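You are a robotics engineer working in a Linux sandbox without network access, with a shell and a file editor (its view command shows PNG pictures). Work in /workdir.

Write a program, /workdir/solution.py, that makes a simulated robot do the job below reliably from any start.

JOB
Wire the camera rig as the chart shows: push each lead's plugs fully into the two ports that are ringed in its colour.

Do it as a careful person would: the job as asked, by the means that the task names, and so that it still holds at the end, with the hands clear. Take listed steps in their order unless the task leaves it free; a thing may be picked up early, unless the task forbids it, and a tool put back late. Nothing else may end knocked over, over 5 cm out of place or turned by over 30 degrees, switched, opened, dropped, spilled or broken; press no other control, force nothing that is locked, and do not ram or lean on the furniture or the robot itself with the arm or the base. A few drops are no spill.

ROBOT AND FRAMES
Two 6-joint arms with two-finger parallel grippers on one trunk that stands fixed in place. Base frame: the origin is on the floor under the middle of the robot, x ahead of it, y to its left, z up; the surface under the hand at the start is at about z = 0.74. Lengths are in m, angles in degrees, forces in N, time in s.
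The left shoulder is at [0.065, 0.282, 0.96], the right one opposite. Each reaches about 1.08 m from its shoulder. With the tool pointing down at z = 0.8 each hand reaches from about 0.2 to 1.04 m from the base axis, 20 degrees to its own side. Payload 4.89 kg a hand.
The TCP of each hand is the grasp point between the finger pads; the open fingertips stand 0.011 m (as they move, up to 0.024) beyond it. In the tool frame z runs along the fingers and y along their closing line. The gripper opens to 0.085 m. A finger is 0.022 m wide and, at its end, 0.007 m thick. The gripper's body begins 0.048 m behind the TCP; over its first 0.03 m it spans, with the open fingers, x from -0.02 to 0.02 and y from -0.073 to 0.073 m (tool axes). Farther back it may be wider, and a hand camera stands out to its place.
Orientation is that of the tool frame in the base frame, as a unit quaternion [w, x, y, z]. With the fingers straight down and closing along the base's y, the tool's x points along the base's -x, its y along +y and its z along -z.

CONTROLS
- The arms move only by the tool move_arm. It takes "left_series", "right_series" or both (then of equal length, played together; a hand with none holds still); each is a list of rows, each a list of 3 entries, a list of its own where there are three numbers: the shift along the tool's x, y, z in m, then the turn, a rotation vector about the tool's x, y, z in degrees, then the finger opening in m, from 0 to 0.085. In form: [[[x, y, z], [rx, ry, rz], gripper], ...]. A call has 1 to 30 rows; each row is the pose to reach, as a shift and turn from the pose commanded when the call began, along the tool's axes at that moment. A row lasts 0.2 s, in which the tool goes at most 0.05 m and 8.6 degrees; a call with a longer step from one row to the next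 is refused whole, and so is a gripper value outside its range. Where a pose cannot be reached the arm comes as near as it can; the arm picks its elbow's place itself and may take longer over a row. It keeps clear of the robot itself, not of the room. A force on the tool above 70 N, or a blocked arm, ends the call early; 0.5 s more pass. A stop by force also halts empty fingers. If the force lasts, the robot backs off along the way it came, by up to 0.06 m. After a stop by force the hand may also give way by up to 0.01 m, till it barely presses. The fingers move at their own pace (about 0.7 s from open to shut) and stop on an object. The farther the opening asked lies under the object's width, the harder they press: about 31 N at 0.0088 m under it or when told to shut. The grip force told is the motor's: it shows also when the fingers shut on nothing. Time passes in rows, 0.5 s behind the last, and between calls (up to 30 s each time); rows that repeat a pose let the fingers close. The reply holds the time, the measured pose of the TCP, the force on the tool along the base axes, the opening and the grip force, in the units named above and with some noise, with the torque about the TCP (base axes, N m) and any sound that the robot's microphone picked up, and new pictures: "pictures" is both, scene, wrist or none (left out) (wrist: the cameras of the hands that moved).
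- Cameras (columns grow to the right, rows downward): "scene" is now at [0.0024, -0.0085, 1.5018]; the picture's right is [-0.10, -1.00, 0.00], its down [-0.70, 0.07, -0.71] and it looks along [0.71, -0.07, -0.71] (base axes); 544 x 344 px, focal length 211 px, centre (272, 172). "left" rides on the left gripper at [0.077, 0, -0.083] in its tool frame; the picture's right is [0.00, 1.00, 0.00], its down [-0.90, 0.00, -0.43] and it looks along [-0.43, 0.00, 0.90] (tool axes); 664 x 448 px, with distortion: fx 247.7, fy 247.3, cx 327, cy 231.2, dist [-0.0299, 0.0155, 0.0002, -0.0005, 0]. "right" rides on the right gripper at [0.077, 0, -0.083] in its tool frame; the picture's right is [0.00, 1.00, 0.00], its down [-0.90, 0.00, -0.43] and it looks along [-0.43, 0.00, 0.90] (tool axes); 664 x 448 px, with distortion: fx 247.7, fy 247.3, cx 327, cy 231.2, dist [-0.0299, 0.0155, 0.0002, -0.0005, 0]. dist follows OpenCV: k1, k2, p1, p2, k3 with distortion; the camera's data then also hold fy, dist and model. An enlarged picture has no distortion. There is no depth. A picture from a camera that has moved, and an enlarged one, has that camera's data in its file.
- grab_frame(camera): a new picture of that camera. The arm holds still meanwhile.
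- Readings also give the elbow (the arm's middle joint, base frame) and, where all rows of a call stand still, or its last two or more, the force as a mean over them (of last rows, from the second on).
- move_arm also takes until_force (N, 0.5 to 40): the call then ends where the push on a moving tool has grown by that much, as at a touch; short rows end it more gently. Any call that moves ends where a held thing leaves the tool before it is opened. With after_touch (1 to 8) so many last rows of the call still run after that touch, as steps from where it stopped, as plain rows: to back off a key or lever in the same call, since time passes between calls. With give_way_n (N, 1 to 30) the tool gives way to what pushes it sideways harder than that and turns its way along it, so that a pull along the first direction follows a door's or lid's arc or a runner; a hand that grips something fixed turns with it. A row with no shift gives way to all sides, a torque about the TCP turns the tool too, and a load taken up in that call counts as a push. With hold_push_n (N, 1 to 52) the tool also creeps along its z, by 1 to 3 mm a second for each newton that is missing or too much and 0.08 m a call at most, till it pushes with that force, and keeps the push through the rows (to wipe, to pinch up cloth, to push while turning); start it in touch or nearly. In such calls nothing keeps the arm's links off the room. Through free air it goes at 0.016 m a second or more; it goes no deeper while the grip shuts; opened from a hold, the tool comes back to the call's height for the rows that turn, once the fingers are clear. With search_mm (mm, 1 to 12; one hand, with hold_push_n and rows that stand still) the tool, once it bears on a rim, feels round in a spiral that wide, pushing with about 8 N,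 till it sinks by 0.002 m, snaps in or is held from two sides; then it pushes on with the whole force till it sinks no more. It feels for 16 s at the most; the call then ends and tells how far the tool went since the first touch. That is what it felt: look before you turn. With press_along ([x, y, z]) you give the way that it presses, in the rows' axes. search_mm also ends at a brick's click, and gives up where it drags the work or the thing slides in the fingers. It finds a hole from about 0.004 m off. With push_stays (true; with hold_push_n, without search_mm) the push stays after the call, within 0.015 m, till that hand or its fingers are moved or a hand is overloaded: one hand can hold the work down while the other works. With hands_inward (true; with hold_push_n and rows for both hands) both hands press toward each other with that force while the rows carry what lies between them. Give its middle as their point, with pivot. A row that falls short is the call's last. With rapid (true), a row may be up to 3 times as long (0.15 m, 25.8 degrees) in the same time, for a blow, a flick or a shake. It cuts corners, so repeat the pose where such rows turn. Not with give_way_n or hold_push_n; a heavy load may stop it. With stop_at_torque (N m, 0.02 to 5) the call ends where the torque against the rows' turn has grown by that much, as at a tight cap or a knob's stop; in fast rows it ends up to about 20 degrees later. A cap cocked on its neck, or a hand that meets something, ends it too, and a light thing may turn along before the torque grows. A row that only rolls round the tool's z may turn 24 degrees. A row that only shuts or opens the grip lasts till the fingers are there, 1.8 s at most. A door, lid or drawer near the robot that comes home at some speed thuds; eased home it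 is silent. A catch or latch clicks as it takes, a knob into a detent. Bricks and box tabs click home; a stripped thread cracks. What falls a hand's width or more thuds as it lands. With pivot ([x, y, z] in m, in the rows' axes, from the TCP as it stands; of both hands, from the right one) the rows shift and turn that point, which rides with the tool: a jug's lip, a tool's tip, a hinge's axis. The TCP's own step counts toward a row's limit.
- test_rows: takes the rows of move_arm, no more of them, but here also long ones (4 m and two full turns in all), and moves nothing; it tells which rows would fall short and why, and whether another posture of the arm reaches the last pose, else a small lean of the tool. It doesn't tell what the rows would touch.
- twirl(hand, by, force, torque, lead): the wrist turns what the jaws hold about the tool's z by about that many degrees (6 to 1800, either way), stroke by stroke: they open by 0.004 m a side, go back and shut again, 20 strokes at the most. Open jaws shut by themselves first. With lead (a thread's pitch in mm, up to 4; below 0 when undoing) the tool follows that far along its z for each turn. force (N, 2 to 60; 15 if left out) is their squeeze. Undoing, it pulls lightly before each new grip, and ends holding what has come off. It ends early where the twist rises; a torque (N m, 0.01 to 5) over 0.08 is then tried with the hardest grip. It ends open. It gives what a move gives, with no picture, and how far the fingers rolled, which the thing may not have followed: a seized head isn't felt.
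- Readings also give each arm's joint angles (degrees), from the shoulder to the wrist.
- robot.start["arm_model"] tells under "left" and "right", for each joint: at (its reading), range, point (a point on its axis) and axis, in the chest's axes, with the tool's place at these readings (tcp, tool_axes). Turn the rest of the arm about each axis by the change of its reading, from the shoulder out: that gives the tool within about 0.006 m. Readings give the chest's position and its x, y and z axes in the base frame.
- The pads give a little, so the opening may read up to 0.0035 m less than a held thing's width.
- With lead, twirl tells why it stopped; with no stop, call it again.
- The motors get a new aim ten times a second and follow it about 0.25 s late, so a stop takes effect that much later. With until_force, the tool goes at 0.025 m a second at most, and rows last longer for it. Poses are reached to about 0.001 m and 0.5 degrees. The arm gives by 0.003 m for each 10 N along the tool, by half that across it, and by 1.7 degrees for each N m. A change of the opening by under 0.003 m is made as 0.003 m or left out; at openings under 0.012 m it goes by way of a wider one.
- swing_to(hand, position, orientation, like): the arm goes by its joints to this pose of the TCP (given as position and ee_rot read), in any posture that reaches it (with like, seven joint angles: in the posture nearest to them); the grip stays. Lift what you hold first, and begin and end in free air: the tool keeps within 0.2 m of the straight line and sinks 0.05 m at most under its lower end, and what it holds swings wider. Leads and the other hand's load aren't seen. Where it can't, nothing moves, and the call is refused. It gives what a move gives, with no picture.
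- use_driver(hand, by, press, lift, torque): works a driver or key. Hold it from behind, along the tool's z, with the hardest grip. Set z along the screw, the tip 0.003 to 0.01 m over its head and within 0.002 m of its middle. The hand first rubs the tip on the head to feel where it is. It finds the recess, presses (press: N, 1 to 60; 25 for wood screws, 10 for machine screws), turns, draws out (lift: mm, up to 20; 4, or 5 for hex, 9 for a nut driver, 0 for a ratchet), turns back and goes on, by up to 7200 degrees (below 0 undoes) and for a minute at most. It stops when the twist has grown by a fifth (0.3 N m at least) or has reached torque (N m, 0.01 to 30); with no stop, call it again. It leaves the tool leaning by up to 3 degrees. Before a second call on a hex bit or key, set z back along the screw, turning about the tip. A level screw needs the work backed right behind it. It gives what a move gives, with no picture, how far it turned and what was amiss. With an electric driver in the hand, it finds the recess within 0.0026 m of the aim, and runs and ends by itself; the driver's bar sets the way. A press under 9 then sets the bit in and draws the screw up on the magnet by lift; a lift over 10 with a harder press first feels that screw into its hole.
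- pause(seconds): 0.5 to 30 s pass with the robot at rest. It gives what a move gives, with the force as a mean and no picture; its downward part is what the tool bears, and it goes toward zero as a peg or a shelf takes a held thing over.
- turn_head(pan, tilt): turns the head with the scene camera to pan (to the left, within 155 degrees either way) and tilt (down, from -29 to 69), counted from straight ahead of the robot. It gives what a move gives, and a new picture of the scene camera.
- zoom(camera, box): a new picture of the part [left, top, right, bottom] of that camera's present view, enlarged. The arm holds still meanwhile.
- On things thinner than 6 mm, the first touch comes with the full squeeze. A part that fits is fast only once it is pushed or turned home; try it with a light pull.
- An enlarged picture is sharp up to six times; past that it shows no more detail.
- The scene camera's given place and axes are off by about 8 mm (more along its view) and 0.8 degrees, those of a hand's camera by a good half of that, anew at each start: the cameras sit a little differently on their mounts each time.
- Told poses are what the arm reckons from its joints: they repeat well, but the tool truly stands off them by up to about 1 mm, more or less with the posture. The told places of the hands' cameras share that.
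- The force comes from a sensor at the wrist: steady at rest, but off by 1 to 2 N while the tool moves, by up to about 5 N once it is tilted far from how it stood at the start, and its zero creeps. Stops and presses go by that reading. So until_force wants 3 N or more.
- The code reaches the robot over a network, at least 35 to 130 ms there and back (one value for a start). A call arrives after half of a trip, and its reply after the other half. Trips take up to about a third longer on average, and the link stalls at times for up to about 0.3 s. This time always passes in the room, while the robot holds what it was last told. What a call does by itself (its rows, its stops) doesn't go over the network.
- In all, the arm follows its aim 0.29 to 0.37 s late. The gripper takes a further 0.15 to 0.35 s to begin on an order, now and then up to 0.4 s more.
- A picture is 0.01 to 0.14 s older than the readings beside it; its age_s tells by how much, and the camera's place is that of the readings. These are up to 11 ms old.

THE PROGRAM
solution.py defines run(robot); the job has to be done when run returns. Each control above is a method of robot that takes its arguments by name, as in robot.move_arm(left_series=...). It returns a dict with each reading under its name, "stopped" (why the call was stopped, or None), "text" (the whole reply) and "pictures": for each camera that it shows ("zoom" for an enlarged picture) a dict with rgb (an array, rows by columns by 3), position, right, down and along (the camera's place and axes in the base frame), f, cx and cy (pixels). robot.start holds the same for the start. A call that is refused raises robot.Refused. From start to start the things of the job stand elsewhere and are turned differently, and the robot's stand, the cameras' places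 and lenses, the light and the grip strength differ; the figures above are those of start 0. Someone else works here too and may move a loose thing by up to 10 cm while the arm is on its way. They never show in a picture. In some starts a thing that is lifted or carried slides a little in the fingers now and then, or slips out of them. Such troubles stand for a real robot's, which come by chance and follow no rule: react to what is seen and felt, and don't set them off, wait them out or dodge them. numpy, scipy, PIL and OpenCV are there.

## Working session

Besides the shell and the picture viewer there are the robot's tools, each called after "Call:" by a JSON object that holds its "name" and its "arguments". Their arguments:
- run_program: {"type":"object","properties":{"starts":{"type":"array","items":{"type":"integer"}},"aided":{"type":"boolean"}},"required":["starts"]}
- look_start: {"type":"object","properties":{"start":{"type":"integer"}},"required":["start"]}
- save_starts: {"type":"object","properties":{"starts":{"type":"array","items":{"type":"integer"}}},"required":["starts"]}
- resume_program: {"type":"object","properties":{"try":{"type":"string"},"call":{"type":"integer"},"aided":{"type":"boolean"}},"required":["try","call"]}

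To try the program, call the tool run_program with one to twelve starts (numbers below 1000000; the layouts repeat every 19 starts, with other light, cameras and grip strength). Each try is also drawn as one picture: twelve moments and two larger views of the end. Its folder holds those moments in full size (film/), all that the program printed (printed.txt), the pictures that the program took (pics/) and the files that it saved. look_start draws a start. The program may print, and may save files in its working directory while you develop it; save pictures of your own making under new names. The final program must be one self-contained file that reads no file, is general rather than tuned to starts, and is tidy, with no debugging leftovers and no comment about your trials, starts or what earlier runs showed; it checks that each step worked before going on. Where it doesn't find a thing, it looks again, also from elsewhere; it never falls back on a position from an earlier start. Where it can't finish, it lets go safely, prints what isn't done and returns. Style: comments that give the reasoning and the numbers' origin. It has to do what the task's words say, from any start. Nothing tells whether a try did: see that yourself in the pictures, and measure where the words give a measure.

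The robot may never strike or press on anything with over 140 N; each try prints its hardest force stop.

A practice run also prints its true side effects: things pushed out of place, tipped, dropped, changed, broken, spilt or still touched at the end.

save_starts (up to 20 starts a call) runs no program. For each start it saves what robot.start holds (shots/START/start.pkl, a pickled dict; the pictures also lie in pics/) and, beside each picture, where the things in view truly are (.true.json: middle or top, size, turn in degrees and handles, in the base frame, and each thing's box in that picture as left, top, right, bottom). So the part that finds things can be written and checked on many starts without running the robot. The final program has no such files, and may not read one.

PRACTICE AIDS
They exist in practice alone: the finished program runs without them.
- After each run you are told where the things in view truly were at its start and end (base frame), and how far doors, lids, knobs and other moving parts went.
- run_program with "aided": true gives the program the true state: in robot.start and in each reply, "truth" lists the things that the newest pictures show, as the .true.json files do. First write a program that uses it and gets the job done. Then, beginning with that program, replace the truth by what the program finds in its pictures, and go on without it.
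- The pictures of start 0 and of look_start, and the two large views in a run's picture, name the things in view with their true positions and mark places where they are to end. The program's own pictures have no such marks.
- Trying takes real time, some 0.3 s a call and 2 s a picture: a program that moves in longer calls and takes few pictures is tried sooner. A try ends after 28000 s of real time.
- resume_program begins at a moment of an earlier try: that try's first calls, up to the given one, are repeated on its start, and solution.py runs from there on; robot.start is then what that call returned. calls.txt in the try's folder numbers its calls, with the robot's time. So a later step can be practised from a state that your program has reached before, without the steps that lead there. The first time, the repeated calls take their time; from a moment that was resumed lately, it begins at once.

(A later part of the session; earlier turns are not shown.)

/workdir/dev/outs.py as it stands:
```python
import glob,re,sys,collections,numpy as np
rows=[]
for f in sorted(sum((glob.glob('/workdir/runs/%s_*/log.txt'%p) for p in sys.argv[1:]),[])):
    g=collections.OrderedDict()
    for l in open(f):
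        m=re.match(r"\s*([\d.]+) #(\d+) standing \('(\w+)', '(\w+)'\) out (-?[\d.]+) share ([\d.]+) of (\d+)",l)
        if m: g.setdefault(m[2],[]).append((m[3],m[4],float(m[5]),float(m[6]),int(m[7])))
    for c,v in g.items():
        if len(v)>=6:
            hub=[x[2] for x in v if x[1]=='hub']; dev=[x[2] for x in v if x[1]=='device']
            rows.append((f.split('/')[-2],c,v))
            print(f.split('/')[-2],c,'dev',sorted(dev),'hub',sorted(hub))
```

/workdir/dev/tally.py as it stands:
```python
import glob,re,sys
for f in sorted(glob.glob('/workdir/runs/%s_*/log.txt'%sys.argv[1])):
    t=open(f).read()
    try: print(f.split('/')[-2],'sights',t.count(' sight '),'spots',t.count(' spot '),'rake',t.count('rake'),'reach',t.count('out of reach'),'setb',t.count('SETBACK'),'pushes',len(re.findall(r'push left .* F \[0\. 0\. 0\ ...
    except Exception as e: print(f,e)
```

Call:
{"name": "run_program", "arguments": {"starts": [2084,2085,2086,2087,2088,2089,2090,2091,2092,2093,2094,2095]}}

```text
start 2084: the program ran to its end; ended at 723 s after 449 calls; force stops 0; side effects: none; picture: runs/060_start2084/film.png
truly, at the start (base frame, m): blue lead middle [0.713, 0.371, 0.746]; blue plug middle [0.597, 0.394, 0.75], turned -91.0 degrees; blue plug middle [0.596, 0.354, 0.75], turned -91.0 degrees; yellow lead middle [0.712, 0.29, 0.746]; yellow plug middle [0.592, 0.312, 0.75], turned -91.0 degrees; yellow plug middle [0.592, 0.272, 0.75], turned -91.0 degrees; purple lead middle [0.71, 0.208, 0.746]; purple plug middle [0.593, 0.23, 0.75], turned -91.0 degrees; purple plug middle [0.592, 0.19, 0.75], turned -91.0 degrees; red lead middle [0.71, -0.295, 0.746]; red plug middle [0.593, -0.273, 0.75], turned -91.0 degrees; red plug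 middle [0.592, -0.314, 0.75], turned -91.0 degrees; orange lead middle [0.708, -0.377, 0.746]; orange plug middle [0.589, -0.355, 0.75], turned -91.0 degrees; orange plug middle [0.588, -0.395, 0.75], turned -91.0 degrees; green lead middle [0.707, -0.46, 0.746]
truly, at the end (base frame, m): blue lead middle [0.715, 0.065, 0.891]; blue plug middle [0.647, 0.058, 0.795], turned 90.0 degrees; blue plug middle [0.762, 0.081, 0.807], turned -90.0 degrees; yellow lead middle [0.683, 0.047, 0.859]; yellow plug middle [0.645, -0.03, 0.792], turned -160.0 degrees; yellow plug middle [0.761, 0.037, 0.804], turned -88.0 degrees; purple lead middle [0.709, -0.013, 0.866]; purple plug middle [0.643, -0.118, 0.794], turned -162.0 degrees; purple plug middle [0.759, -0.022, 0.812], turned -83.0 degrees; red lead middle [0.741, -0.169, 0.87]; red plug middle [0.758, -0.087, 0.8], turned -93.0 degrees; red plug middle [0.642, -0.162, 0.794], turned -17.0 degrees; orange lead middle [0.691, -0.169, 0.847]; orange plug middle [0.756, -0.146, 0.804], turned -91.0 degrees; orange plug middle [0.644, -0.074, 0.792], turned -27.0 degrees; green lead middle [0.675, -0.112, 0.827]
ALL HOME

start 2085: the program ran to its end; ended at 672 s after 461 calls; force stops 0; side effects: none; picture: runs/060_start2085/film.png
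truly, at the start (base frame, m): blue lead middle [0.704, 0.409, 0.746]; blue plug middle [0.586, 0.423, 0.75], turned -87.0 degrees; blue plug middle [0.588, 0.384, 0.75], turned -87.0 degrees; yellow lead middle [0.709, 0.328, 0.746]; yellow plug middle [0.588, 0.341, 0.75], turned -87.0 degrees; yellow plug middle [0.59, 0.301, 0.75], turned -87.0 degrees; purple lead middle [0.713, 0.246, 0.746]; purple plug middle [0.594, 0.26, 0.75], turned -87.0 degrees; purple plug middle [0.597, 0.22, 0.75], turned -87.0 degrees; red lead middle [0.717, -0.243, 0.746]; red plug middle [0.599, -0.223, 0.75], turned -90.0 degrees; red plug middle [0.599, -0.263, 0.75], turned -90.0 degrees; orange lead middle [0.717, -0.325, 0.746]; orange plug middle [0.597, -0.305, 0.75], turned -90.0 degrees; orange plug middle [0.597, -0.345, 0.75], turned -90.0 degrees; green lead middle [0.717, -0.407, 0.746]
truly, at the end (base frame, m): blue lead middle [0.698, 0.084, 0.898]; blue plug middle [0.633, 0.105, 0.795], turned -93.0 degrees; blue plug middle [0.748, 0.125, 0.807], turned -92.0 degrees; yellow lead middle [0.687, 0.103, 0.841]; yellow plug middle [0.629, 0.017, 0.792], turned -159.0 degrees; yellow plug middle [0.746, 0.081, 0.804], turned -89.0 degrees; purple lead middle [0.686, 0.027, 0.873]; purple plug middle [0.624, -0.071, 0.794], turned -165.0 degrees; purple plug middle [0.743, 0.021, 0.812], turned -95.0 degrees; red lead middle [0.726, -0.127, 0.851]; red plug middle [0.74, -0.043, 0.8], turned -92.0 degrees; red plug middle [0.622, -0.115, 0.794], turned -26.0 degrees; orange lead middle [0.689, -0.118, 0.816]; orange plug middle [0.736, -0.103, 0.804], turned -94.0 degrees; orange plug middle [0.626, -0.027, 0.792], turned -23.0 degrees; green lead middle [0.691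, -0.04, 0.879]
ALL HOME

start 2086: the program ran to its end; ended at 697 s after 465 calls; force stops 0; side effects: none; picture: runs/060_start2086/film.png
truly, at the start (base frame, m): blue lead middle [0.749, 0.478, 0.746]; blue plug middle [0.632, 0.496, 0.75], turned -89.0 degrees; blue plug middle [0.632, 0.457, 0.75], turned -89.0 degrees; yellow lead middle [0.751, 0.396, 0.746]; yellow plug middle [0.63, 0.414, 0.75], turned -89.0 degrees; yellow plug middle [0.631, 0.374, 0.75], turned -89.0 degrees; purple lead middle [0.752, 0.314, 0.746]; purple plug middle [0.634, 0.332, 0.75], turned -89.0 degrees; purple plug middle [0.634, 0.292, 0.75], turned -89.0 degrees; red lead middle [0.767, -0.185, 0.746]; red plug middle [0.648, -0.172, 0.75], turned -86.0 degrees; red plug middle [0.65, -0.212, 0.75], turned -87.0 degrees; orange lead middle [0.772, -0.266, 0.746]; orange plug middle [0.651, -0.254, 0.75], turned -86.0 degrees; orange plug middle [0.653, -0.294, 0.75], turned -87.0 degrees; green lead middle [0.776, -0.349, 0.746]
truly, at the end (base frame, m): blue lead middle [0.749, 0.151, 0.896]; blue plug middle [0.681, 0.17, 0.795], turned -91.0 degrees; blue plug middle [0.796, 0.195, 0.807], turned -89.0 degrees; yellow lead middle [0.742, 0.171, 0.832]; yellow plug middle [0.681, 0.082, 0.792], turned -162.0 degrees; yellow plug middle [0.795, 0.151, 0.804], turned -88.0 degrees; purple lead middle [0.738, 0.095, 0.871]; purple plug middle [0.68, -0.006, 0.794], turned -164.0 degrees; purple plug middle [0.795, 0.091, 0.812], turned -93.0 degrees; red lead middle [0.782, -0.057, 0.857]; red plug middle [0.794, 0.027, 0.8], turned -92.0 degrees; red plug middle [0.68, -0.049, 0.794], turned -22.0 degrees; orange lead middle [0.741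, -0.054, 0.824]; orange plug middle [0.794, -0.033, 0.804], turned -92.0 degrees; orange plug middle [0.68, 0.038, 0.792], turned -19.0 degrees; green lead middle [0.727, -0.011, 0.818]
ALL HOME

start 2087: the program ran to its end; ended at 689 s after 449 calls; force stops 0; side effects: none; picture: runs/060_start2087/film.png
truly, at the start (base frame, m): blue lead middle [0.701, 0.429, 0.746]; blue plug middle [0.583, 0.442, 0.75], turned -87.0 degrees; blue plug middle [0.585, 0.402, 0.75], turned -87.0 degrees; yellow lead middle [0.706, 0.347, 0.746]; yellow plug middle [0.585, 0.36, 0.75], turned -87.0 degrees; yellow plug middle [0.587, 0.32, 0.75], turned -87.0 degrees; purple lead middle [0.71, 0.265, 0.746]; purple plug middle [0.592, 0.278, 0.75], turned -87.0 degrees; purple plug middle [0.594, 0.239, 0.75], turned -87.0 degrees; red lead middle [0.707, -0.249, 0.746]; red plug middle [0.589, -0.232, 0.75], turned -89.0 degrees; red plug middle [0.59, -0.272, 0.75], turned -89.0 degrees; orange lead middle [0.709, -0.331, 0.746]; orange plug middle [0.588, -0.314, 0.75], turned -89.0 degrees; orange plug middle [0.589, -0.354, 0.75], turned -89.0 degrees; green lead middle [0.71, -0.413, 0.746]
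truly, at the end (base frame, m): blue lead middle [0.719, 0.086, 0.896]; blue plug middle [0.65, 0.1, 0.795], turned -87.0 degrees; blue plug middle [0.762, 0.133, 0.807], turned -85.0 degrees; yellow lead middle [0.711, 0.106, 0.832]; yellow plug middle [0.655, 0.013, 0.792], turned -152.0 degrees; yellow plug middle [0.764, 0.089, 0.804], turned -85.0 degrees; purple lead middle [0.711, 0.029, 0.872]; purple plug middle [0.66, -0.075, 0.794], turned -154.0 degrees; purple plug middle [0.768, 0.029, 0.812], turned -84.0 degrees; red lead middle [0.766, -0.121, 0.854]; red plug middle [0.772, -0.035, 0.8], turned -88.0 degrees; red plug middle [0.663, -0.119, 0.794], turned -15.0 degrees; orange lead middle [0.726, -0.117, 0.818]; orange plug middle [0.775, -0.095, 0.804], turned -91.0 degrees; orange plug middle [0.657, -0.032, 0.792], turned -23.0 degrees; green lead middle [0.729, -0.055, 0.811]
ALL HOME

start 2088: the program ran to its end; ended at 662 s after 431 calls; force stops 0; side effects: none; picture: runs/060_start2088/film.png
truly, at the start (base frame, m): blue lead middle [0.694, 0.418, 0.746]; blue plug middle [0.576, 0.423, 0.75], turned -82.0 degrees; blue plug middle [0.581, 0.383, 0.75], turned -82.0 degrees; yellow lead middle [0.705, 0.337, 0.746]; yellow plug middle [0.584, 0.341, 0.75], turned -82.0 degrees; yellow plug middle [0.589, 0.302, 0.75], turned -82.0 degrees; purple lead middle [0.716, 0.256, 0.746]; purple plug middle [0.597, 0.26, 0.75], turned -82.0 degrees; purple plug middle [0.602, 0.221, 0.75], turned -82.0 degrees; red lead middle [0.71, -0.254, 0.746]; red plug middle [0.594, -0.224, 0.75], turned -95.0 degrees; red plug middle [0.591, -0.264, 0.75], turned -95.0 degrees; orange lead middle [0.703, -0.336, 0.746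]; orange plug middle [0.585, -0.306, 0.75], turned -95.0 degrees; orange plug middle [0.582, -0.345, 0.75], turned -95.0 degrees; green lead middle [0.696, -0.418, 0.746]
truly, at the end (base frame, m): blue lead middle [0.741, 0.119, 0.89]; blue plug middle [0.672, 0.111, 0.795], turned 88.0 degrees; blue plug middle [0.787, 0.131, 0.807], turned -92.0 degrees; yellow lead middle [0.71, 0.1, 0.858]; yellow plug middle [0.668, 0.023, 0.792], turned -164.0 degrees; yellow plug middle [0.785, 0.087, 0.804], turned -89.0 degrees; purple lead middle [0.733, 0.04, 0.863]; purple plug middle [0.663, -0.065, 0.794], turned -157.0 degrees; purple plug middle [0.782, 0.027, 0.812], turned -91.0 degrees; red lead middle [0.765, -0.121, 0.854]; red plug middle [0.779, -0.037, 0.8], turned -93.0 degrees; red plug middle [0.662, -0.109, 0.794], turned -22.0 degrees; orange lead middle [0.723, -0.112, 0.814]; orange plug middle [0.776, -0.097, 0.804], turned -94.0 degrees; orange plug middle [0.666, -0.021, 0.792], turned -30.0 degrees; green lead middle [0.734, -0.052, 0.811]
ALL HOME

start 2089: the program ran to its end; ended at 747 s after 485 calls; force stops 0; side effects: none; picture: runs/060_start2089/film.png
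truly, at the start (base frame, m): blue lead middle [0.827, 0.458, 0.746]; blue plug middle [0.71, 0.477, 0.75], turned -90.0 degrees; blue plug middle [0.71, 0.437, 0.75], turned -90.0 degrees; yellow lead middle [0.828, 0.376, 0.746]; yellow plug middle [0.708, 0.395, 0.75], turned -90.0 degrees; yellow plug middle [0.708, 0.355, 0.75], turned -90.0 degrees; purple lead middle [0.829, 0.294, 0.746]; purple plug middle [0.711, 0.313, 0.75], turned -90.0 degrees; purple plug middle [0.711, 0.273, 0.75], turned -90.0 degrees; red lead middle [0.811, -0.185, 0.746]; red plug middle [0.693, -0.168, 0.75], turned -89.0 degrees; red plug middle [0.694, -0.208, 0.75], turned -89.0 degrees; orange lead middle [0.813, -0.267, 0.746]; orange plug middle [0.693, -0.25, 0.75], turned -89.0 degrees; orange plug middle [0.694, -0.29, 0.75], turned -89.0 degrees; green lead middle [0.815, -0.349, 0.746]
truly, at the end (base frame, m): blue lead middle [0.841, 0.178, 0.894]; blue plug middle [0.776, 0.168, 0.795], turned 94.0 degrees; blue plug middle [0.89, 0.198, 0.807], turned -86.0 degrees; yellow lead middle [0.812, 0.159, 0.861]; yellow plug middle [0.779, 0.08, 0.792], turned -146.0 degrees; yellow plug middle [0.891, 0.154, 0.804], turned -85.0 degrees; purple lead middle [0.841, 0.102, 0.867]; purple plug middle [0.782, -0.007, 0.794], turned -164.0 degrees; purple plug middle [0.893, 0.094, 0.812], turned -86.0 degrees; red lead middle [0.879, -0.057, 0.808]; red plug middle [0.895, 0.03, 0.8], turned -90.0 degrees; red plug middle [0.784, -0.052, 0.794], turned -45.0 degrees; orange lead middle [0.862, -0.051, 0.826]; orange plug middle [0.897, -0.03, 0.804], turned -91.0 degrees; orange plug middle [0.781, 0.036, 0.792], turned -29.0 degrees; green lead middle [0.852,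 0.012, 0.812]
ALL HOME

start 2090: the program ran to its end; ended at 675 s after 438 calls; force stops 0; side effects: none; picture: runs/060_start2090/film.png
truly, at the start (base frame, m): blue lead middle [0.781, 0.366, 0.746]; blue plug middle [0.665, 0.392, 0.75], turned -93.0 degrees; blue plug middle [0.663, 0.352, 0.75], turned -93.0 degrees; yellow lead middle [0.777, 0.284, 0.746]; yellow plug middle [0.658, 0.311, 0.75], turned -93.0 degrees; yellow plug middle [0.656, 0.271, 0.75], turned -93.0 degrees; purple lead middle [0.772, 0.202, 0.746]; purple plug middle [0.656, 0.229, 0.75], turned -93.0 degrees; purple plug middle [0.654, 0.189, 0.75], turned -93.0 degrees; red lead middle [0.755, -0.292, 0.746]; red plug middle [0.637, -0.277, 0.75], turned -88.0 degrees; red plug middle [0.639, -0.317, 0.75], turned -88.0 degrees; orange lead middle [0.759, -0.374, 0.746]; orange plug middle [0.638, -0.359, 0.75], turned -88.0 degrees; orange plug middle [0.64, -0.399, 0.75], turned -88.0 degrees; green lead middle [0.762, -0.456, 0.746]
truly, at the end (base frame, m): blue lead middle [0.817, 0.075, 0.895]; blue plug middle [0.754, 0.069, 0.795], turned 90.0 degrees; blue plug middle [0.869, 0.092, 0.807], turned -90.0 degrees; yellow lead middle [0.791, 0.056, 0.863]; yellow plug middle [0.752, -0.019, 0.792], turned -157.0 degrees; yellow plug middle [0.868, 0.048, 0.804], turned -88.0 degrees; purple lead middle [0.814, -0.001, 0.866]; purple plug middle [0.75, -0.107, 0.794], turned -161.0 degrees; purple plug middle [0.866, -0.012, 0.812], turned -91.0 degrees; red lead middle [0.851, -0.161, 0.857]; red plug middle [0.865, -0.076, 0.8], turned -92.0 degrees; red plug middle [0.749, -0.151, 0.794], turned -22.0 degrees; orange lead middle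 [0.813, -0.152, 0.818]; orange plug middle [0.863, -0.136, 0.804], turned -95.0 degrees; orange plug middle [0.751, -0.063, 0.792], turned -11.0 degrees; green lead middle [0.82, -0.095, 0.814]
ALL HOME

start 2091: the program ran to its end; ended at 669 s after 442 calls; force stops 0; side effects: none; picture: runs/060_start2091/film.png
truly, at the start (base frame, m): blue lead middle [0.717, 0.361, 0.746]; blue plug middle [0.6, 0.382, 0.75], turned -91.0 degrees; blue plug middle [0.599, 0.342, 0.75], turned -91.0 degrees; yellow lead middle [0.716, 0.279, 0.746]; yellow plug middle [0.596, 0.3, 0.75], turned -91.0 degrees; yellow plug middle [0.596, 0.26, 0.75], turned -91.0 degrees; purple lead middle [0.715, 0.197, 0.746]; purple plug middle [0.598, 0.218, 0.75], turned -91.0 degrees; purple plug middle [0.597, 0.178, 0.75], turned -91.0 degrees; red lead middle [0.712, -0.289, 0.746]; red plug middle [0.594, -0.271, 0.75], turned -89.0 degrees; red plug middle [0.595, -0.311, 0.75], turned -89.0 degrees; orange lead middle [0.714, -0.371, 0.746]; orange plug middle [0.593, -0.353, 0.75], turned -89.0 degrees; orange plug middle [0.594, -0.393, 0.75], turned -89.0 degrees; green lead middle [0.715, -0.453, 0.746]
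truly, at the end (base frame, m): blue lead middle [0.734, 0.076, 0.896]; blue plug middle [0.675, 0.072, 0.795], turned 89.0 degrees; blue plug middle [0.79, 0.094, 0.807], turned -91.0 degrees; yellow lead middle [0.71, 0.058, 0.863]; yellow plug middle [0.671, -0.016, 0.792], turned -152.0 degrees; yellow plug middle [0.788, 0.05, 0.804], turned -89.0 degrees; purple lead middle [0.731, 0.001, 0.867]; purple plug middle [0.668, -0.103, 0.794], turned -165.0 degrees; purple plug middle [0.786, -0.01, 0.812], turned -91.0 degrees; red lead middle [0.77, -0.158, 0.854]; red plug middle [0.783, -0.074, 0.8], turned -92.0 degrees; red plug middle [0.667, -0.148, 0.795], turned -21.0 degrees; orange lead middle [0.731, -0.15, 0.817]; orange plug middle [0.781, -0.134, 0.804], turned -92.0 degrees; orange plug middle [0.67, -0.06, 0.792], turned -28.0 degrees; green lead middle [0.739, -0.089, 0.811]
ALL HOME

start 2092: the program ran to its end; ended at 845 s after 566 calls; force stops 0; side effects: none; picture: runs/060_start2092/film.png
truly, at the start (base frame, m): blue lead middle [0.81, 0.463, 0.746]; blue plug middle [0.692, 0.475, 0.75], turned -86.0 degrees; blue plug middle [0.694, 0.435, 0.75], turned -86.0 degrees; yellow lead middle [0.816, 0.381, 0.746]; yellow plug middle [0.695, 0.393, 0.75], turned -86.0 degrees; yellow plug middle [0.698, 0.353, 0.75], turned -86.0 degrees; purple lead middle [0.822, 0.3, 0.746]; purple plug middle [0.703, 0.311, 0.75], turned -86.0 degrees; purple plug middle [0.706, 0.271, 0.75], turned -86.0 degrees; red lead middle [0.823, -0.2, 0.746]; red plug middle [0.705, -0.18, 0.75], turned -90.0 degrees; red plug middle [0.705, -0.22, 0.75], turned -90.0 degrees; orange lead middle [0.823, -0.282, 0.746]; orange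 plug middle [0.703, -0.262, 0.75], turned -90.0 degrees; orange plug middle [0.703, -0.302, 0.75], turned -90.0 degrees; green lead middle [0.822, -0.364, 0.746]
truly, at the end (base frame, m): blue lead middle [0.812, 0.164, 0.891]; blue plug middle [0.747, 0.157, 0.795], turned 89.0 degrees; blue plug middle [0.861, 0.179, 0.807], turned -91.0 degrees; yellow lead middle [0.784, 0.143, 0.858]; yellow plug middle [0.744, 0.069, 0.792], turned -168.0 degrees; yellow plug middle [0.86, 0.135, 0.804], turned -100.0 degrees; purple lead middle [0.808, 0.087, 0.863]; purple plug middle [0.741, -0.019, 0.794], turned -164.0 degrees; purple plug middle [0.858, 0.075, 0.812], turned -92.0 degrees; red lead middle [0.843, -0.073, 0.855]; red plug middle [0.856, 0.011, 0.8], turned -91.0 degrees; red plug middle [0.74, -0.063, 0.794], turned -20.0 degrees; orange lead middle [0.804, -0.068, 0.819]; orange plug middle [0.855, -0.049, 0.804], turned -95.0 degrees; orange plug middle [0.743, 0.025, 0.792], turned -29.0 degrees; green lead middle [0.813, 0.016, 0.816]
the hub's green plug: as the plug is held, the hand cannot bring it to the port
the hub's blue plug: the plug slipped from the fingers
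ALL HOME

start 2093: the program ran to its end; ended at 1003 s after 608 calls; force stops 0; side effects: none; picture: runs/060_start2093/film.png
truly, at the start (base frame, m): blue lead middle [0.808, 0.427, 0.746]; blue plug middle [0.691, 0.449, 0.75], turned -91.0 degrees; blue plug middle [0.691, 0.409, 0.75], turned -91.0 degrees; yellow lead middle [0.807, 0.345, 0.746]; yellow plug middle [0.688, 0.367, 0.75], turned -91.0 degrees; yellow plug middle [0.687, 0.327, 0.75], turned -91.0 degrees; purple lead middle [0.806, 0.263, 0.746]; purple plug middle [0.689, 0.285, 0.75], turned -91.0 degrees; purple plug middle [0.688, 0.245, 0.75], turned -91.0 degrees; red lead middle [0.802, -0.252, 0.746]; red plug middle [0.686, -0.224, 0.75], turned -94.0 degrees; red plug middle [0.684, -0.264, 0.75], turned -94.0 degrees; orange lead middle [0.797, -0.333, 0.746]; orange plug middle [0.679, -0.306, 0.75], turned -94.0 degrees; orange plug middle [0.676, -0.346, 0.75], turned -94.0 degrees; green lead middle [0.791, -0.416, 0.746]
truly, at the end (base frame, m): blue lead middle [0.826, 0.191, 0.829]; blue plug middle [0.754, 0.111, 0.795], turned -89.0 degrees; blue plug middle [0.868, 0.138, 0.807], turned -88.0 degrees; yellow lead middle [0.813, 0.114, 0.853]; yellow plug middle [0.755, 0.023, 0.792], turned -158.0 degrees; yellow plug middle [0.869, 0.094, 0.804], turned -87.0 degrees; purple lead middle [0.795, 0.036, 0.861]; purple plug middle [0.755, -0.065, 0.794], turned -157.0 degrees; purple plug middle [0.869, 0.034, 0.812], turned -89.0 degrees; red lead middle [0.86, -0.116, 0.858]; red plug middle [0.869, -0.03, 0.8], turned -91.0 degrees; red plug middle [0.756, -0.109, 0.794], turned -22.0 degrees; orange lead middle [0.81, -0.116, 0.835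]; orange plug middle [0.87, -0.09, 0.804], turned -93.0 degrees; orange plug middle [0.755, -0.021, 0.792], turned -33.0 degrees; green lead middle [0.774, -0.06, 0.82]
["the device's green plug is not home"]

start 2094: the program ran to its end; ended at 695 s after 434 calls; force stops 0; side effects: none; picture: runs/060_start2094/film.png
truly, at the start (base frame, m): blue lead middle [0.714, 0.364, 0.746]; blue plug middle [0.598, 0.391, 0.75], turned -93.0 degrees; blue plug middle [0.596, 0.351, 0.75], turned -93.0 degrees; yellow lead middle [0.709, 0.282, 0.746]; yellow plug middle [0.591, 0.309, 0.75], turned -93.0 degrees; yellow plug middle [0.589, 0.269, 0.75], turned -93.0 degrees; purple lead middle [0.705, 0.2, 0.746]; purple plug middle [0.588, 0.227, 0.75], turned -93.0 degrees; purple plug middle [0.586, 0.187, 0.75], turned -93.0 degrees; red lead middle [0.702, -0.302, 0.746]; red plug middle [0.585, -0.281, 0.75], turned -90.0 degrees; red plug middle [0.585, -0.321, 0.75], turned -90.0 degrees; orange lead middle [0.702, -0.384, 0.746]; orange plug middle [0.582, -0.363, 0.75], turned -90.0 degrees; orange plug middle [0.582, -0.403, 0.75], turned -90.0 degrees; green lead middle [0.701, -0.466, 0.746]
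truly, at the end (base frame, m): blue lead middle [0.731, 0.129, 0.817]; blue plug middle [0.66, 0.05, 0.795], turned -88.0 degrees; blue plug middle [0.773, 0.08, 0.807], turned -86.0 degrees; yellow lead middle [0.719, 0.058, 0.847]; yellow plug middle [0.663, -0.038, 0.792], turned -153.0 degrees; yellow plug middle [0.775, 0.036, 0.804], turned -86.0 degrees; purple lead middle [0.708, -0.025, 0.864]; purple plug middle [0.667, -0.126, 0.794], turned -160.0 degrees; purple plug middle [0.777, -0.024, 0.812], turned -88.0 degrees; red lead middle [0.771, -0.173, 0.856]; red plug middle [0.779, -0.088, 0.8], turned -88.0 degrees; red plug middle [0.668, -0.17, 0.794], turned -19.0 degrees; orange lead middle [0.732, -0.169, 0.82]; orange plug middle [0.781, -0.148, 0.804], turned -89.0 degrees; orange plug middle [0.665, -0.082, 0.792], turned -22.0 degrees; green lead middle [0.737, -0.109, 0.813]
ALL HOME

start 2095: the program ran to its end; ended at 678 s after 456 calls; force stops 0; side effects: none; picture: runs/060_start2095/film.png
truly, at the start (base frame, m): blue lead middle [0.759, 0.471, 0.746]; blue plug middle [0.64, 0.483, 0.75], turned -86.0 degrees; blue plug middle [0.643, 0.443, 0.75], turned -86.0 degrees; yellow lead middle [0.765, 0.39, 0.746]; yellow plug middle [0.644, 0.401, 0.75], turned -86.0 degrees; yellow plug middle [0.647, 0.361, 0.75], turned -86.0 degrees; purple lead middle [0.772, 0.308, 0.746]; purple plug middle [0.653, 0.319, 0.75], turned -86.0 degrees; purple plug middle [0.656, 0.279, 0.75], turned -86.0 degrees; red lead middle [0.782, -0.194, 0.746]; red plug middle [0.665, -0.17, 0.75], turned -92.0 degrees; red plug middle [0.663, -0.21, 0.75], turned -92.0 degrees; orange lead middle [0.778, -0.276, 0.746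]; orange plug middle [0.659, -0.252, 0.75], turned -92.0 degrees; orange plug middle [0.658, -0.292, 0.75], turned -92.0 degrees; green lead middle [0.775, -0.359, 0.746]
truly, at the end (base frame, m): blue lead middle [0.77, 0.155, 0.897]; blue plug middle [0.703, 0.165, 0.795], turned -91.0 degrees; blue plug middle [0.816, 0.191, 0.807], turned -88.0 degrees; yellow lead middle [0.76, 0.162, 0.84]; yellow plug middle [0.703, 0.077, 0.792], turned -156.0 degrees; yellow plug middle [0.817, 0.147, 0.804], turned -86.0 degrees; purple lead middle [0.767, 0.094, 0.864]; purple plug middle [0.703, -0.011, 0.794], turned -163.0 degrees; purple plug middle [0.817, 0.087, 0.812], turned -91.0 degrees; red lead middle [0.805, -0.061, 0.859]; red plug middle [0.817, 0.023, 0.8], turned -91.0 degrees; red plug middle [0.703, -0.055, 0.794], turned -18.0 degrees; orange lead middle [0.76, -0.062, 0.826]; orange plug middle [0.817, -0.037, 0.804], turned -92.0 degrees; orange plug middle [0.703, 0.033, 0.792], turned -28.0 degrees; green lead middle [0.744, -0.015, 0.818]
ALL HOME
```

```bash
cd /workdir && python3 dev/tally.py 060; python3 dev/outs.py 060; ls runs | tail -30; grep -n "green" runs/060_start2093/log.txt | head -100
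```

```text
060_start2084 sights 12 spots 2 rake 0 reach 0 setb 0 pushes 12 max out 0.6 min share 0.82 rig moves 1.0
060_start2085 sights 12 spots 3 rake 0 reach 0 setb 0 pushes 12 max out 0.3 min share 0.83 rig moves 1.1
060_start2086 sights 13 spots 3 rake 0 reach 0 setb 0 pushes 12 max out 0.4 min share 0.77 rig moves 1.0
060_start2087 sights 12 spots 2 rake 0 reach 0 setb 0 pushes 12 max out 0.3 min share 0.83 rig moves 1.1
060_start2088 sights 12 spots 1 rake 0 reach 0 setb 0 pushes 12 max out 0.2 min share 0.9 rig moves 1.1
060_start2089 sights 13 spots 4 rake 0 reach 0 setb 0 pushes 12 max out 0.4 min share 0.74 rig moves 1.0
060_start2090 sights 12 spots 1 rake 0 reach 0 setb 0 pushes 12 max out 0.4 min share 0.89 rig moves 2.0
060_start2091 sights 13 spots 1 rake 0 reach 0 setb 0 pushes 13 max out 0.3 min share 0.91 rig moves 2.0
060_start2092 sights 15 spots 5 rake 0 reach 0 setb 2 pushes 13 max out 0.5 min share 0.77 rig moves 1.0
060_start2093 sights 13 spots 3 rake 0 reach 0 setb 0 pushes 13 max out 1.4 min share 0.74 rig moves 2.0
060_start2094 sights 12 spots 1 rake 0 reach 0 setb 0 pushes 12 max out 0.3 min share 0.9 rig moves 1.0
060_start2095 sights 14 spots 2 rake 0 reach 0 setb 0 pushes 12 max out 0.1 min share 0.75 rig moves 1.0
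060_start2084 206 dev [-0.5, -0.2, -0.1, -0.0, 0.1, 0.2] hub []
060_start2084 448 dev [-0.8, -0.5, -0.3, -0.0, 0.0, 0.6] hub [-0.1, -0.1, -0.0, -0.0, 0.0, 0.1]
060_start2085 204 dev [-0.9, -0.3, -0.1, -0.1, 0.0, 0.1] hub []
060_start2085 460 dev [-0.6, -0.2, -0.2, -0.1, -0.1, 0.3] hub [-0.5, -0.1, 0.0, 0.0, 0.2, 0.2]
060_start2086 207 dev [-0.7, -0.4, -0.3, -0.2, 0.3, 0.4] hub []
060_start2086 464 dev [-0.5, -0.4, -0.3, 0.1, 0.1, 0.4] hub [-0.2, -0.1, 0.1, 0.1, 0.2, 0.3]
060_start2087 206 dev [-0.2, -0.2, -0.1, 0.0, 0.1, 0.1] hub []
060_start2087 448 dev [-0.2, -0.2, -0.1, 0.1, 0.2, 0.3] hub [-0.4, -0.3, -0.1, -0.1, 0.2, 0.2]
060_start2088 204 dev [-0.4, -0.2, -0.2, -0.1, 0.0, 0.0] hub []
060_start2088 430 dev [-0.5, -0.4, -0.4, -0.1, -0.1, 0.2] hub [-0.3, -0.1, -0.1, 0.0, -0.0, 0.2]
060_start2089 211 dev [-0.4, -0.2, -0.0, 0.0, -0.0, 0.2] hub []
060_start2089 484 dev [-0.3, -0.3, -0.0, 0.2, 0.4, 0.4] hub [-0.6, -0.3, -0.1, -0.0, -0.0, 0.2]
060_start2090 207 dev [-0.1, 0.0, -0.0, 0.1, 0.2, 0.2] hub []
060_start2090 437 dev [-0.1, -0.0, 0.1, 0.1, 0.2, 0.4] hub [-0.4, -0.1, -0.1, -0.0, 0.0, 0.1]
060_start2091 206 dev [-0.2, -0.1, -0.1, 0.1, 0.1, 0.1] hub []
060_start2091 441 dev [-0.3, -0.3, -0.1, 0.0, 0.3, 0.3] hub [-0.1, -0.1, -0.0, 0.1, 0.1, 0.1]
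060_start2092 206 dev [-0.1, -0.1, -0.1, 0.0, 0.2, 0.3] hub []
060_start2092 565 dev [-0.2, -0.2, -0.1, -0.1, 0.3, 0.3] hub [-0.7, -0.4, 0.2, 0.2, 0.5, 0.5]
060_start2093 207 dev [-0.4, -0.1, -0.1, -0.1, -0.0, 0.2] hub []
060_start2093 469 dev [-0.4, -0.3, -0.3, -0.2, 0.6, 1.4] hub [-0.2, -0.2, -0.1, 0.0, -0.0, 0.1]
060_start2093 517 dev [-0.4, -0.3, -0.3, -0.2, 0.3, 1.3] hub [-0.4, -0.3, -0.2, -0.1, -0.1, -0.0]
060_start2093 557 dev [-0.4, -0.3, -0.2, -0.2, 0.6, 1.3] hub [-0.3, -0.2, -0.2, -0.1, -0.0, 0.1]
060_start2093 597 dev [-0.3, -0.3, -0.2, 0.0, 0.4, 1.4] hub [-0.3, -0.3, -0.2, -0.1, -0.0, 0.0]
060_start2094 206 dev [-0.4, -0.4, -0.2, -0.0, 0.0, 0.1] hub []
060_start2094 433 dev [-0.6, -0.6, -0.0, -0.0, 0.1, 0.3] hub [-0.2, 0.1, 0.1, 0.2, 0.2, 0.3]
060_start2095 207 dev [-0.3, -0.3, -0.1, -0.0, -0.0, 0.0] hub []
060_start2095 455 dev [-0.6, -0.4, -0.2, -0.1, -0.1, 0.0] hub [-0.4, -0.1, -0.1, 0.0, -0.0, 0.1]
052_start2073
052_start2074
052_start2075
052_start2076
052_start2077
052_start2078
052_start2079
052_start2080
052_start2081
052_start2082
052_start2083
053_start2073
054_start2073
055_start2073
056_start2073
057_start2073
058_start2073
059_start2073
060_start2084
060_start2085
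060_start2086
060_start2087
060_start2088
060_start2089
060_start2090
060_start2091
060_start2092
060_start2093
060_start2094
060_start2095
97: 247.2 #174 lying green right mid [ 0.6761 -0.3851  0.758 ] rig [ -82. -386.] tail -4 pitch -1 roll 6 share 1.00
99: 249.8 #176 lying2 green mid [ 0.676  -0.3872  0.7504] rig [ -82. -388.] tail -4 pitch -1 roll 0 share 0.91
106: 267.5 #187 sight ('green', 'device') share 0.98 moved in hand [ 0.3  0.5 -0.6] [-0.   1.8  0. ] y 0.5 spare 4.7
113: 281.5 #197 DONE ('green', 'device')
126: 298.7 #207 standing ('green', 'device') out 0.2 share 2.82 of 4
128: 304.4 #210 lying green right mid [ 0.8024 -0.325   0.7518] rig [  45. -326.] tail 39 pitch -1 roll 4 share 1.00
130: 307.1 #212 lying2 green mid [ 0.8035 -0.3242  0.7495] rig [  46. -326.] tail 38 pitch -0 roll 0 share 0.99
137: 325.6 #225 lying green right mid [ 0.7412 -0.3256  0.7586] rig [ -17. -327.] tail 27 pitch -10 roll 59 share 0.83
139: 327.9 #227 lying2 green mid [ 0.7433 -0.3249  0.749 ] rig [ -14. -326.] tail 25 pitch 0 roll 1 share 0.66
146: 346.7 #240 lying green right mid [ 0.7049 -0.2951  0.7496] rig [ -53. -296.] tail 19 pitch 5 roll 1 share 1.00
148: 349.6 #242 lying2 green mid [ 0.7041 -0.2952  0.7501] rig [ -53. -296.] tail 19 pitch 5 roll 1 share 0.94
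155: 368.4 #254 sight ('green', 'hub') share 0.80 moved in hand [-0.2  0.4 -0.4] [-0.  -3.6 -0. ] y 0.4 spare 6.1
162: 382.1 #264 DONE ('green', 'hub')
312: 719.2 #469 standing ('green', 'device') out 1.4 share 2.34 of 4
313: 719.2 #469 standing ('green', 'hub') out 0.1 share 3.45 of 4
325: 742.9 #479 standing ('green', 'device') out 1.4 share 3.92 of 8
334: 760.7 #489 standing ('green', 'device') out 1.4 share 2.45 of 4
343: 781.2 #499 standing ('green', 'device') out 1.2 share 4.04 of 8
347: 798.1 #507 DONE ('green', 'device')
363: 814.9 #517 standing ('green', 'device') out 1.3 share 2.40 of 4
364: 814.9 #517 standing ('green', 'hub') out -0.0 share 3.51 of 4
376: 839.0 #527 standing ('green', 'device') out 1.2 share 4.33 of 8
385: 856.5 #537 standing ('green', 'device') out 1.3 share 2.30 of 4
394: 877.1 #547 standing ('green', 'device') out 1.2 share 4.02 of 8
395: 877.1 #547 DONE ('green', 'device')
411: 895.3 #557 standing ('green', 'device') out 1.3 share 2.30 of 4
412: 895.3 #557 standing ('green', 'hub') out 0.1 share 3.25 of 4
424: 919.3 #567 standing ('green', 'device') out 1.4 share 3.65 of 8
433: 937.2 #577 standing ('green', 'device') out 1.3 share 2.51 of 4
442: 958.2 #587 standing ('green', 'device') out 1.1 share 4.35 of 8
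443: 958.2 #587 DONE ('green', 'device')
459: 975.5 #597 standing ('green', 'device') out 1.4 share 2.27 of 4
460: 975.5 #597 standing ('green', 'hub') out 0.0 share 3.39 of 4
472: 999.3 #607 standing ('green', 'device') out 1.3 share 4.25 of 8
473:1002.8 #608 MISSING ["the device's green plug is not home"]
```

```bash
cd /workdir && sed -n 95,130p runs/060_start2093/log.txt | cut -c1-220; echo ...; sed -n 295,350p runs/060_start2093/log.txt | cut -c1-220; cat runs/060_start2093/printed.txt | tail; ls runs/060_start2093 runs/060_start2093/pics | head -40
```

```text
 236.9 #166   push left -0.6 off [-0.33  0.25] F [-0.5  0.1 12.8] turn 0.19 snap
 242.1 #170 DONE ('orange', 'device')
 247.2 #174 lying green right mid [ 0.6761 -0.3851  0.758 ] rig [ -82. -386.] tail -4 pitch -1 roll 6 share 1.00
 247.2 #174 ready grasp tilt 50 back 20.0 spare 4.9 depth 0.00
 249.8 #176 lying2 green mid [ 0.676  -0.3872  0.7504] rig [ -82. -388.] tail -4 pitch -1 roll 0 share 0.91
 249.8 #176 ready grasp tilt 50 back 20.0 spare 5.1 depth 0.00
 254.8 #179    call right 5 stopped in row 5 (right hand): the force on the tool changed by as muc [] F [-1.8 -1.4  0. ] gap 0.0232
 254.8 #179 descent short -1.8 miss [ 0.6  0.2 -1.8] z 3.4 [-1.8 -1.4  0. ]
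 258.5 #183 find 9.4 [-0. -1.  0.]
 258.5 #183 register [11] 11 rig mm/deg [-0.68  0.77 -0.  ] nudges [ 0.  -0.6  0.5  0.2  0.1  0.1]
 267.5 #187 register [2, 2] 4 rig mm/deg [ 0.74  0.39 -0.06] nudges [ 0.1  0.5 -0.2 -0.2  0.   0.2 -0.1 -0.2  0.1  0.2  0.  -0. ]
 267.5 #187 sight ('green', 'device') share 0.98 moved in hand [ 0.3  0.5 -0.6] [-0.   1.8  0. ] y 0.5 spare 4.7
 270.9 #189   push left 10.3 off [0.45 0.12] F [0. 0. 0.] turn 0.45 
 272.2 #190   push left 8.4 off [-0.3   0.13] F [-0.4 -0.2  2.8] turn 0.32 
 273.5 #191   push left 7.5 off [-0.4   0.13] F [-0.7 -0.3  6.7] turn 0.32 
 274.8 #192   push left 5.8 off [-0.32 -0.06] F [-1.8 -0.3 11. ] turn 0.29 
 276.1 #193    call right 3  ['heard: snap'] F [ 0.9  3.2 14. ] gap 0.016
 276.1 #193   push left 0.6 off [-0.29 -0.15] F [-1.8  0.2 10.7] turn 0.44 snap
 281.5 #197 DONE ('green', 'device')
 287.0 #200 find 9.9 [-0. -1.  0.]
 287.0 #200 register [10] 10 rig mm/deg [-0.23  0.51  0.07] nudges [-0.  -0.1  0.   1.1  0.3  1.1]
 290.1 #202 find 10.4 [0. 0. 0.]
 290.1 #202 register [12] 12 rig mm/deg [-0.06  0.25 -0.  ] nudges [ 0.  -0.5  0.2  0.3 -0.2 -0.4]
 295.7 #205 find 10.2 [-1.  0.  0.]
 295.7 #205 register [11] 11 rig mm/deg [ 1.2   0.13 -0.01] nudges [ 0.   0.8 -0.2 -0.6  0.3  1. ]
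 298.7 #207 find 10.4 [0. 0. 0.]
 298.7 #207 register [12] 12 rig mm/deg [ 0.26 -0.18  0.  ] nudges [ 0.   0.5 -0.2  0.   0.  -0. ]
 298.7 #207 standing ('purple', 'device') out -0.1 share 3.40 of 4
 298.7 #207 standing ('orange', 'device') out -0.1 share 3.27 of 4
 298.7 #207 standing ('yellow', 'device') out -0.4 share 3.57 of 4
 298.7 #207 standing ('red', 'device') out -0.0 share 3.38 of 4
 298.7 #207 standing ('green', 'device') out 0.2 share 2.82 of 4
 298.7 #207 standing ('blue', 'device') out -0.1 share 3.54 of 4
 304.4 #210 lying green right mid [ 0.8024 -0.325   0.7518] rig [  45. -326.] tail 39 pitch -1 roll 4 share 1.00
 304.4 #210 any grasp (0, 14, np.float64(0.0)) least depth 0.00
 307.1 #212 lying2 green mid [ 0.8035 -0.3242  0.7495] rig [  46. -326.] tail 38 pitch -0 roll 0 share 0.99
...
 697.3 #455   push left 0.6 off [0.04 0.03] F [ 0.8  0.  15.1] turn 0.26 snap
 702.3 #459 DONE ('red', 'hub')
 707.8 #462 find 7.8 [0. 0. 0.]
 707.8 #462 register [6] 6 rig mm/deg [-0.14 -0.27  0.04] nudges [ 0.  -0.3  0.1  0.8  0.1  0.2]
 710.7 #464 find 8.2 [0. 0. 0.]
 710.7 #464 register [10] 10 rig mm/deg [-0.05  0.24 -0.01] nudges [-0.   0.1 -0.   0.7 -0.2 -0.5]
 716.2 #467 find 8.6 [0. 0. 0.]
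 716.2 #467 register [8] 8 rig mm/deg [ 0.24 -0.16  0.  ] nudges [ 0.   0.2 -0.  -0.2  0.1  0.4]
 719.2 #469 find 7.9 [-0. -1.  0.]
 719.2 #469 register [10] 10 rig mm/deg [ 0.21  0.96 -0.01] nudges [-0.   0.8 -0.3  0.1  0.1  0.4]
 719.2 #469 standing ('purple', 'device') out -0.3 share 2.52 of 4
 719.2 #469 standing ('orange', 'device') out -0.3 share 2.73 of 4
 719.2 #469 standing ('purple', 'hub') out -0.2 share 3.71 of 4
 719.2 #469 standing ('orange', 'hub') out 0.0 share 3.25 of 4
 719.2 #469 standing ('yellow', 'device') out -0.4 share 2.90 of 4
 719.2 #469 standing ('yellow', 'hub') out -0.1 share 3.76 of 4
 719.2 #469 standing ('red', 'device') out 0.6 share 2.68 of 4
 719.2 #469 standing ('green', 'device') out 1.4 share 2.34 of 4
 719.2 #469 standing ('green', 'hub') out 0.1 share 3.45 of 4
 719.2 #469 standing ('red', 'hub') out -0.2 share 2.67 of 4
 719.2 #469 standing ('blue', 'device') out -0.2 share 2.59 of 4
 719.2 #469 standing ('blue', 'hub') out -0.0 share 3.65 of 4
 728.1 #472 find 8.5 [-1.  0.  0.]
 728.1 #472 register [9] 9 rig mm/deg [0.35 0.25 0.01] nudges [-0.   0.3 -0.2  0.6  0.4  0.8]
 732.5 #474 find 6.4 [0. 0. 0.]
 732.5 #474 register [6] 6 rig mm/deg [ 0.17 -0.13 -0.04] nudges [-0.   0.  -0.  -0.1 -0.  -0. ]
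 738.5 #477 find 7.6 [0. 0. 0.]
 738.5 #477 register [8] 8 rig mm/deg [0.13 0.13 0.04] nudges [-0.   0.3 -0.1 -0.6  0.3  0.7]
 742.9 #479 find 6.0 [-0. -1.  0.]
 742.9 #479 register [6] 6 rig mm/deg [ 0.68  1.04 -0.05] nudges [ 0.   0.8 -0.2  0.4  0.1  0.4]
 742.9 #479 standing ('green', 'device') out 1.4 share 3.92 of 8
 749.2 #482 find 7.8 [-1.  0.  0.]
 749.2 #482 register [6] 6 rig mm/deg [-0.   -0.38  0.06] nudges [ 0.   0.2 -0.1  0.6  0.1  0.3]
 752.2 #484 find 8.3 [0. 0. 0.]
 752.2 #484 register [9] 9 rig mm/deg [ 0.2   0.45 -0.03] nudges [-0.  -0.2  0.1  0.5 -0.1 -0.4]
 757.7 #487 find 8.7 [-0. -1.  0.]
 757.7 #487 register [9] 9 rig mm/deg [ 0.22  0.6  -0.01] nudges [-0.   0.1 -0.  -0.5  0.2  0.9]
 760.7 #489 find 7.9 [0. 0. 0.]
 760.7 #489 register [8] 8 rig mm/deg [ 0.14  0.   -0.05] nudges [-0.   0.3 -0.1 -0.   0.2  0.7]
 760.7 #489 standing ('green', 'device') out 1.4 share 2.45 of 4
 766.6 #492 find 8.5 [-1.  0.  0.]
 766.6 #492 register [9] 9 rig mm/deg [0.47 0.07 0.09] nudges [ 0.   0.4 -0.2  0.5  0.4  0.9]
 771.0 #494 find 6.4 [0. 0. 0.]
 771.0 #494 register [7] 7 rig mm/deg [ 0.27  0.25 -0.05] nudges [-0.  -0.2  0.1 -0.1 -0.1 -0.2]
 776.9 #497 find 7.6 [0. 0. 0.]
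 776.9 #497 register [8] 8 rig mm/deg [0.12 0.03 0.03] nudges [-0.   0.  -0.  -0.5  0.3  0.7]
 781.2 #499 find 6.2 [-0. -1.  0.]
 781.2 #499 register [6] 6 rig mm/deg [ 0.44  0.66 -0.06] nudges [ 0.   0.5 -0.1  0.4  0.2  0.8]
 781.2 #499 standing ('green', 'device') out 1.2 share 4.04 of 8
 791.1 #502   push left 2.1 off [ 0.07 -0.83] F [0. 0. 0.] turn 0.44 
 792.9 #503    call right 3 stopped in row 3 (right hand): the held thing left the tool; the comma [] F [ 1.  -0.1  2.3] gap 0.0156
 792.9 #503   push left 1.9 off [ 0.03 -0.56] F [ 0.2  0.3 -0.7] turn 0.41 
 798.1 #507 DONE ('green', 'device')
 803.5 #510 find 7.8 [-1.  0.  0.]
 803.5 #510 register [7] 7 rig mm/deg [0.28 0.13 0.08] nudges [-0.   0.1 -0.   0.9  0.1  0.4]
 806.4 #512 find 8.3 [0. 0. 0.]
["the device's green plug is not home"]
runs/060_start2093:
calls.txt
film
film.png
log.txt
pics
printed.txt
replies.pkl
solution.py

runs/060_start2093/pics:
000_left.json
000_left.png
000_right.json
000_right.png
000_scene.json
000_scene.png
001_zoom.json
001_zoom.png
002_zoom.json
002_zoom.png
004_zoom.json
004_zoom.png
005_zoom.json
005_zoom.png
008_zoom.json
008_zoom.png
010_zoom.json
010_zoom.png
013_zoom.json
013_zoom.png
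015_zoom.json
015_zoom.png
019_zoom.json
019_zoom.png
022_zoom.json
022_zoom.png
024_zoom.json
024_zoom.png
027_zoom.json
```

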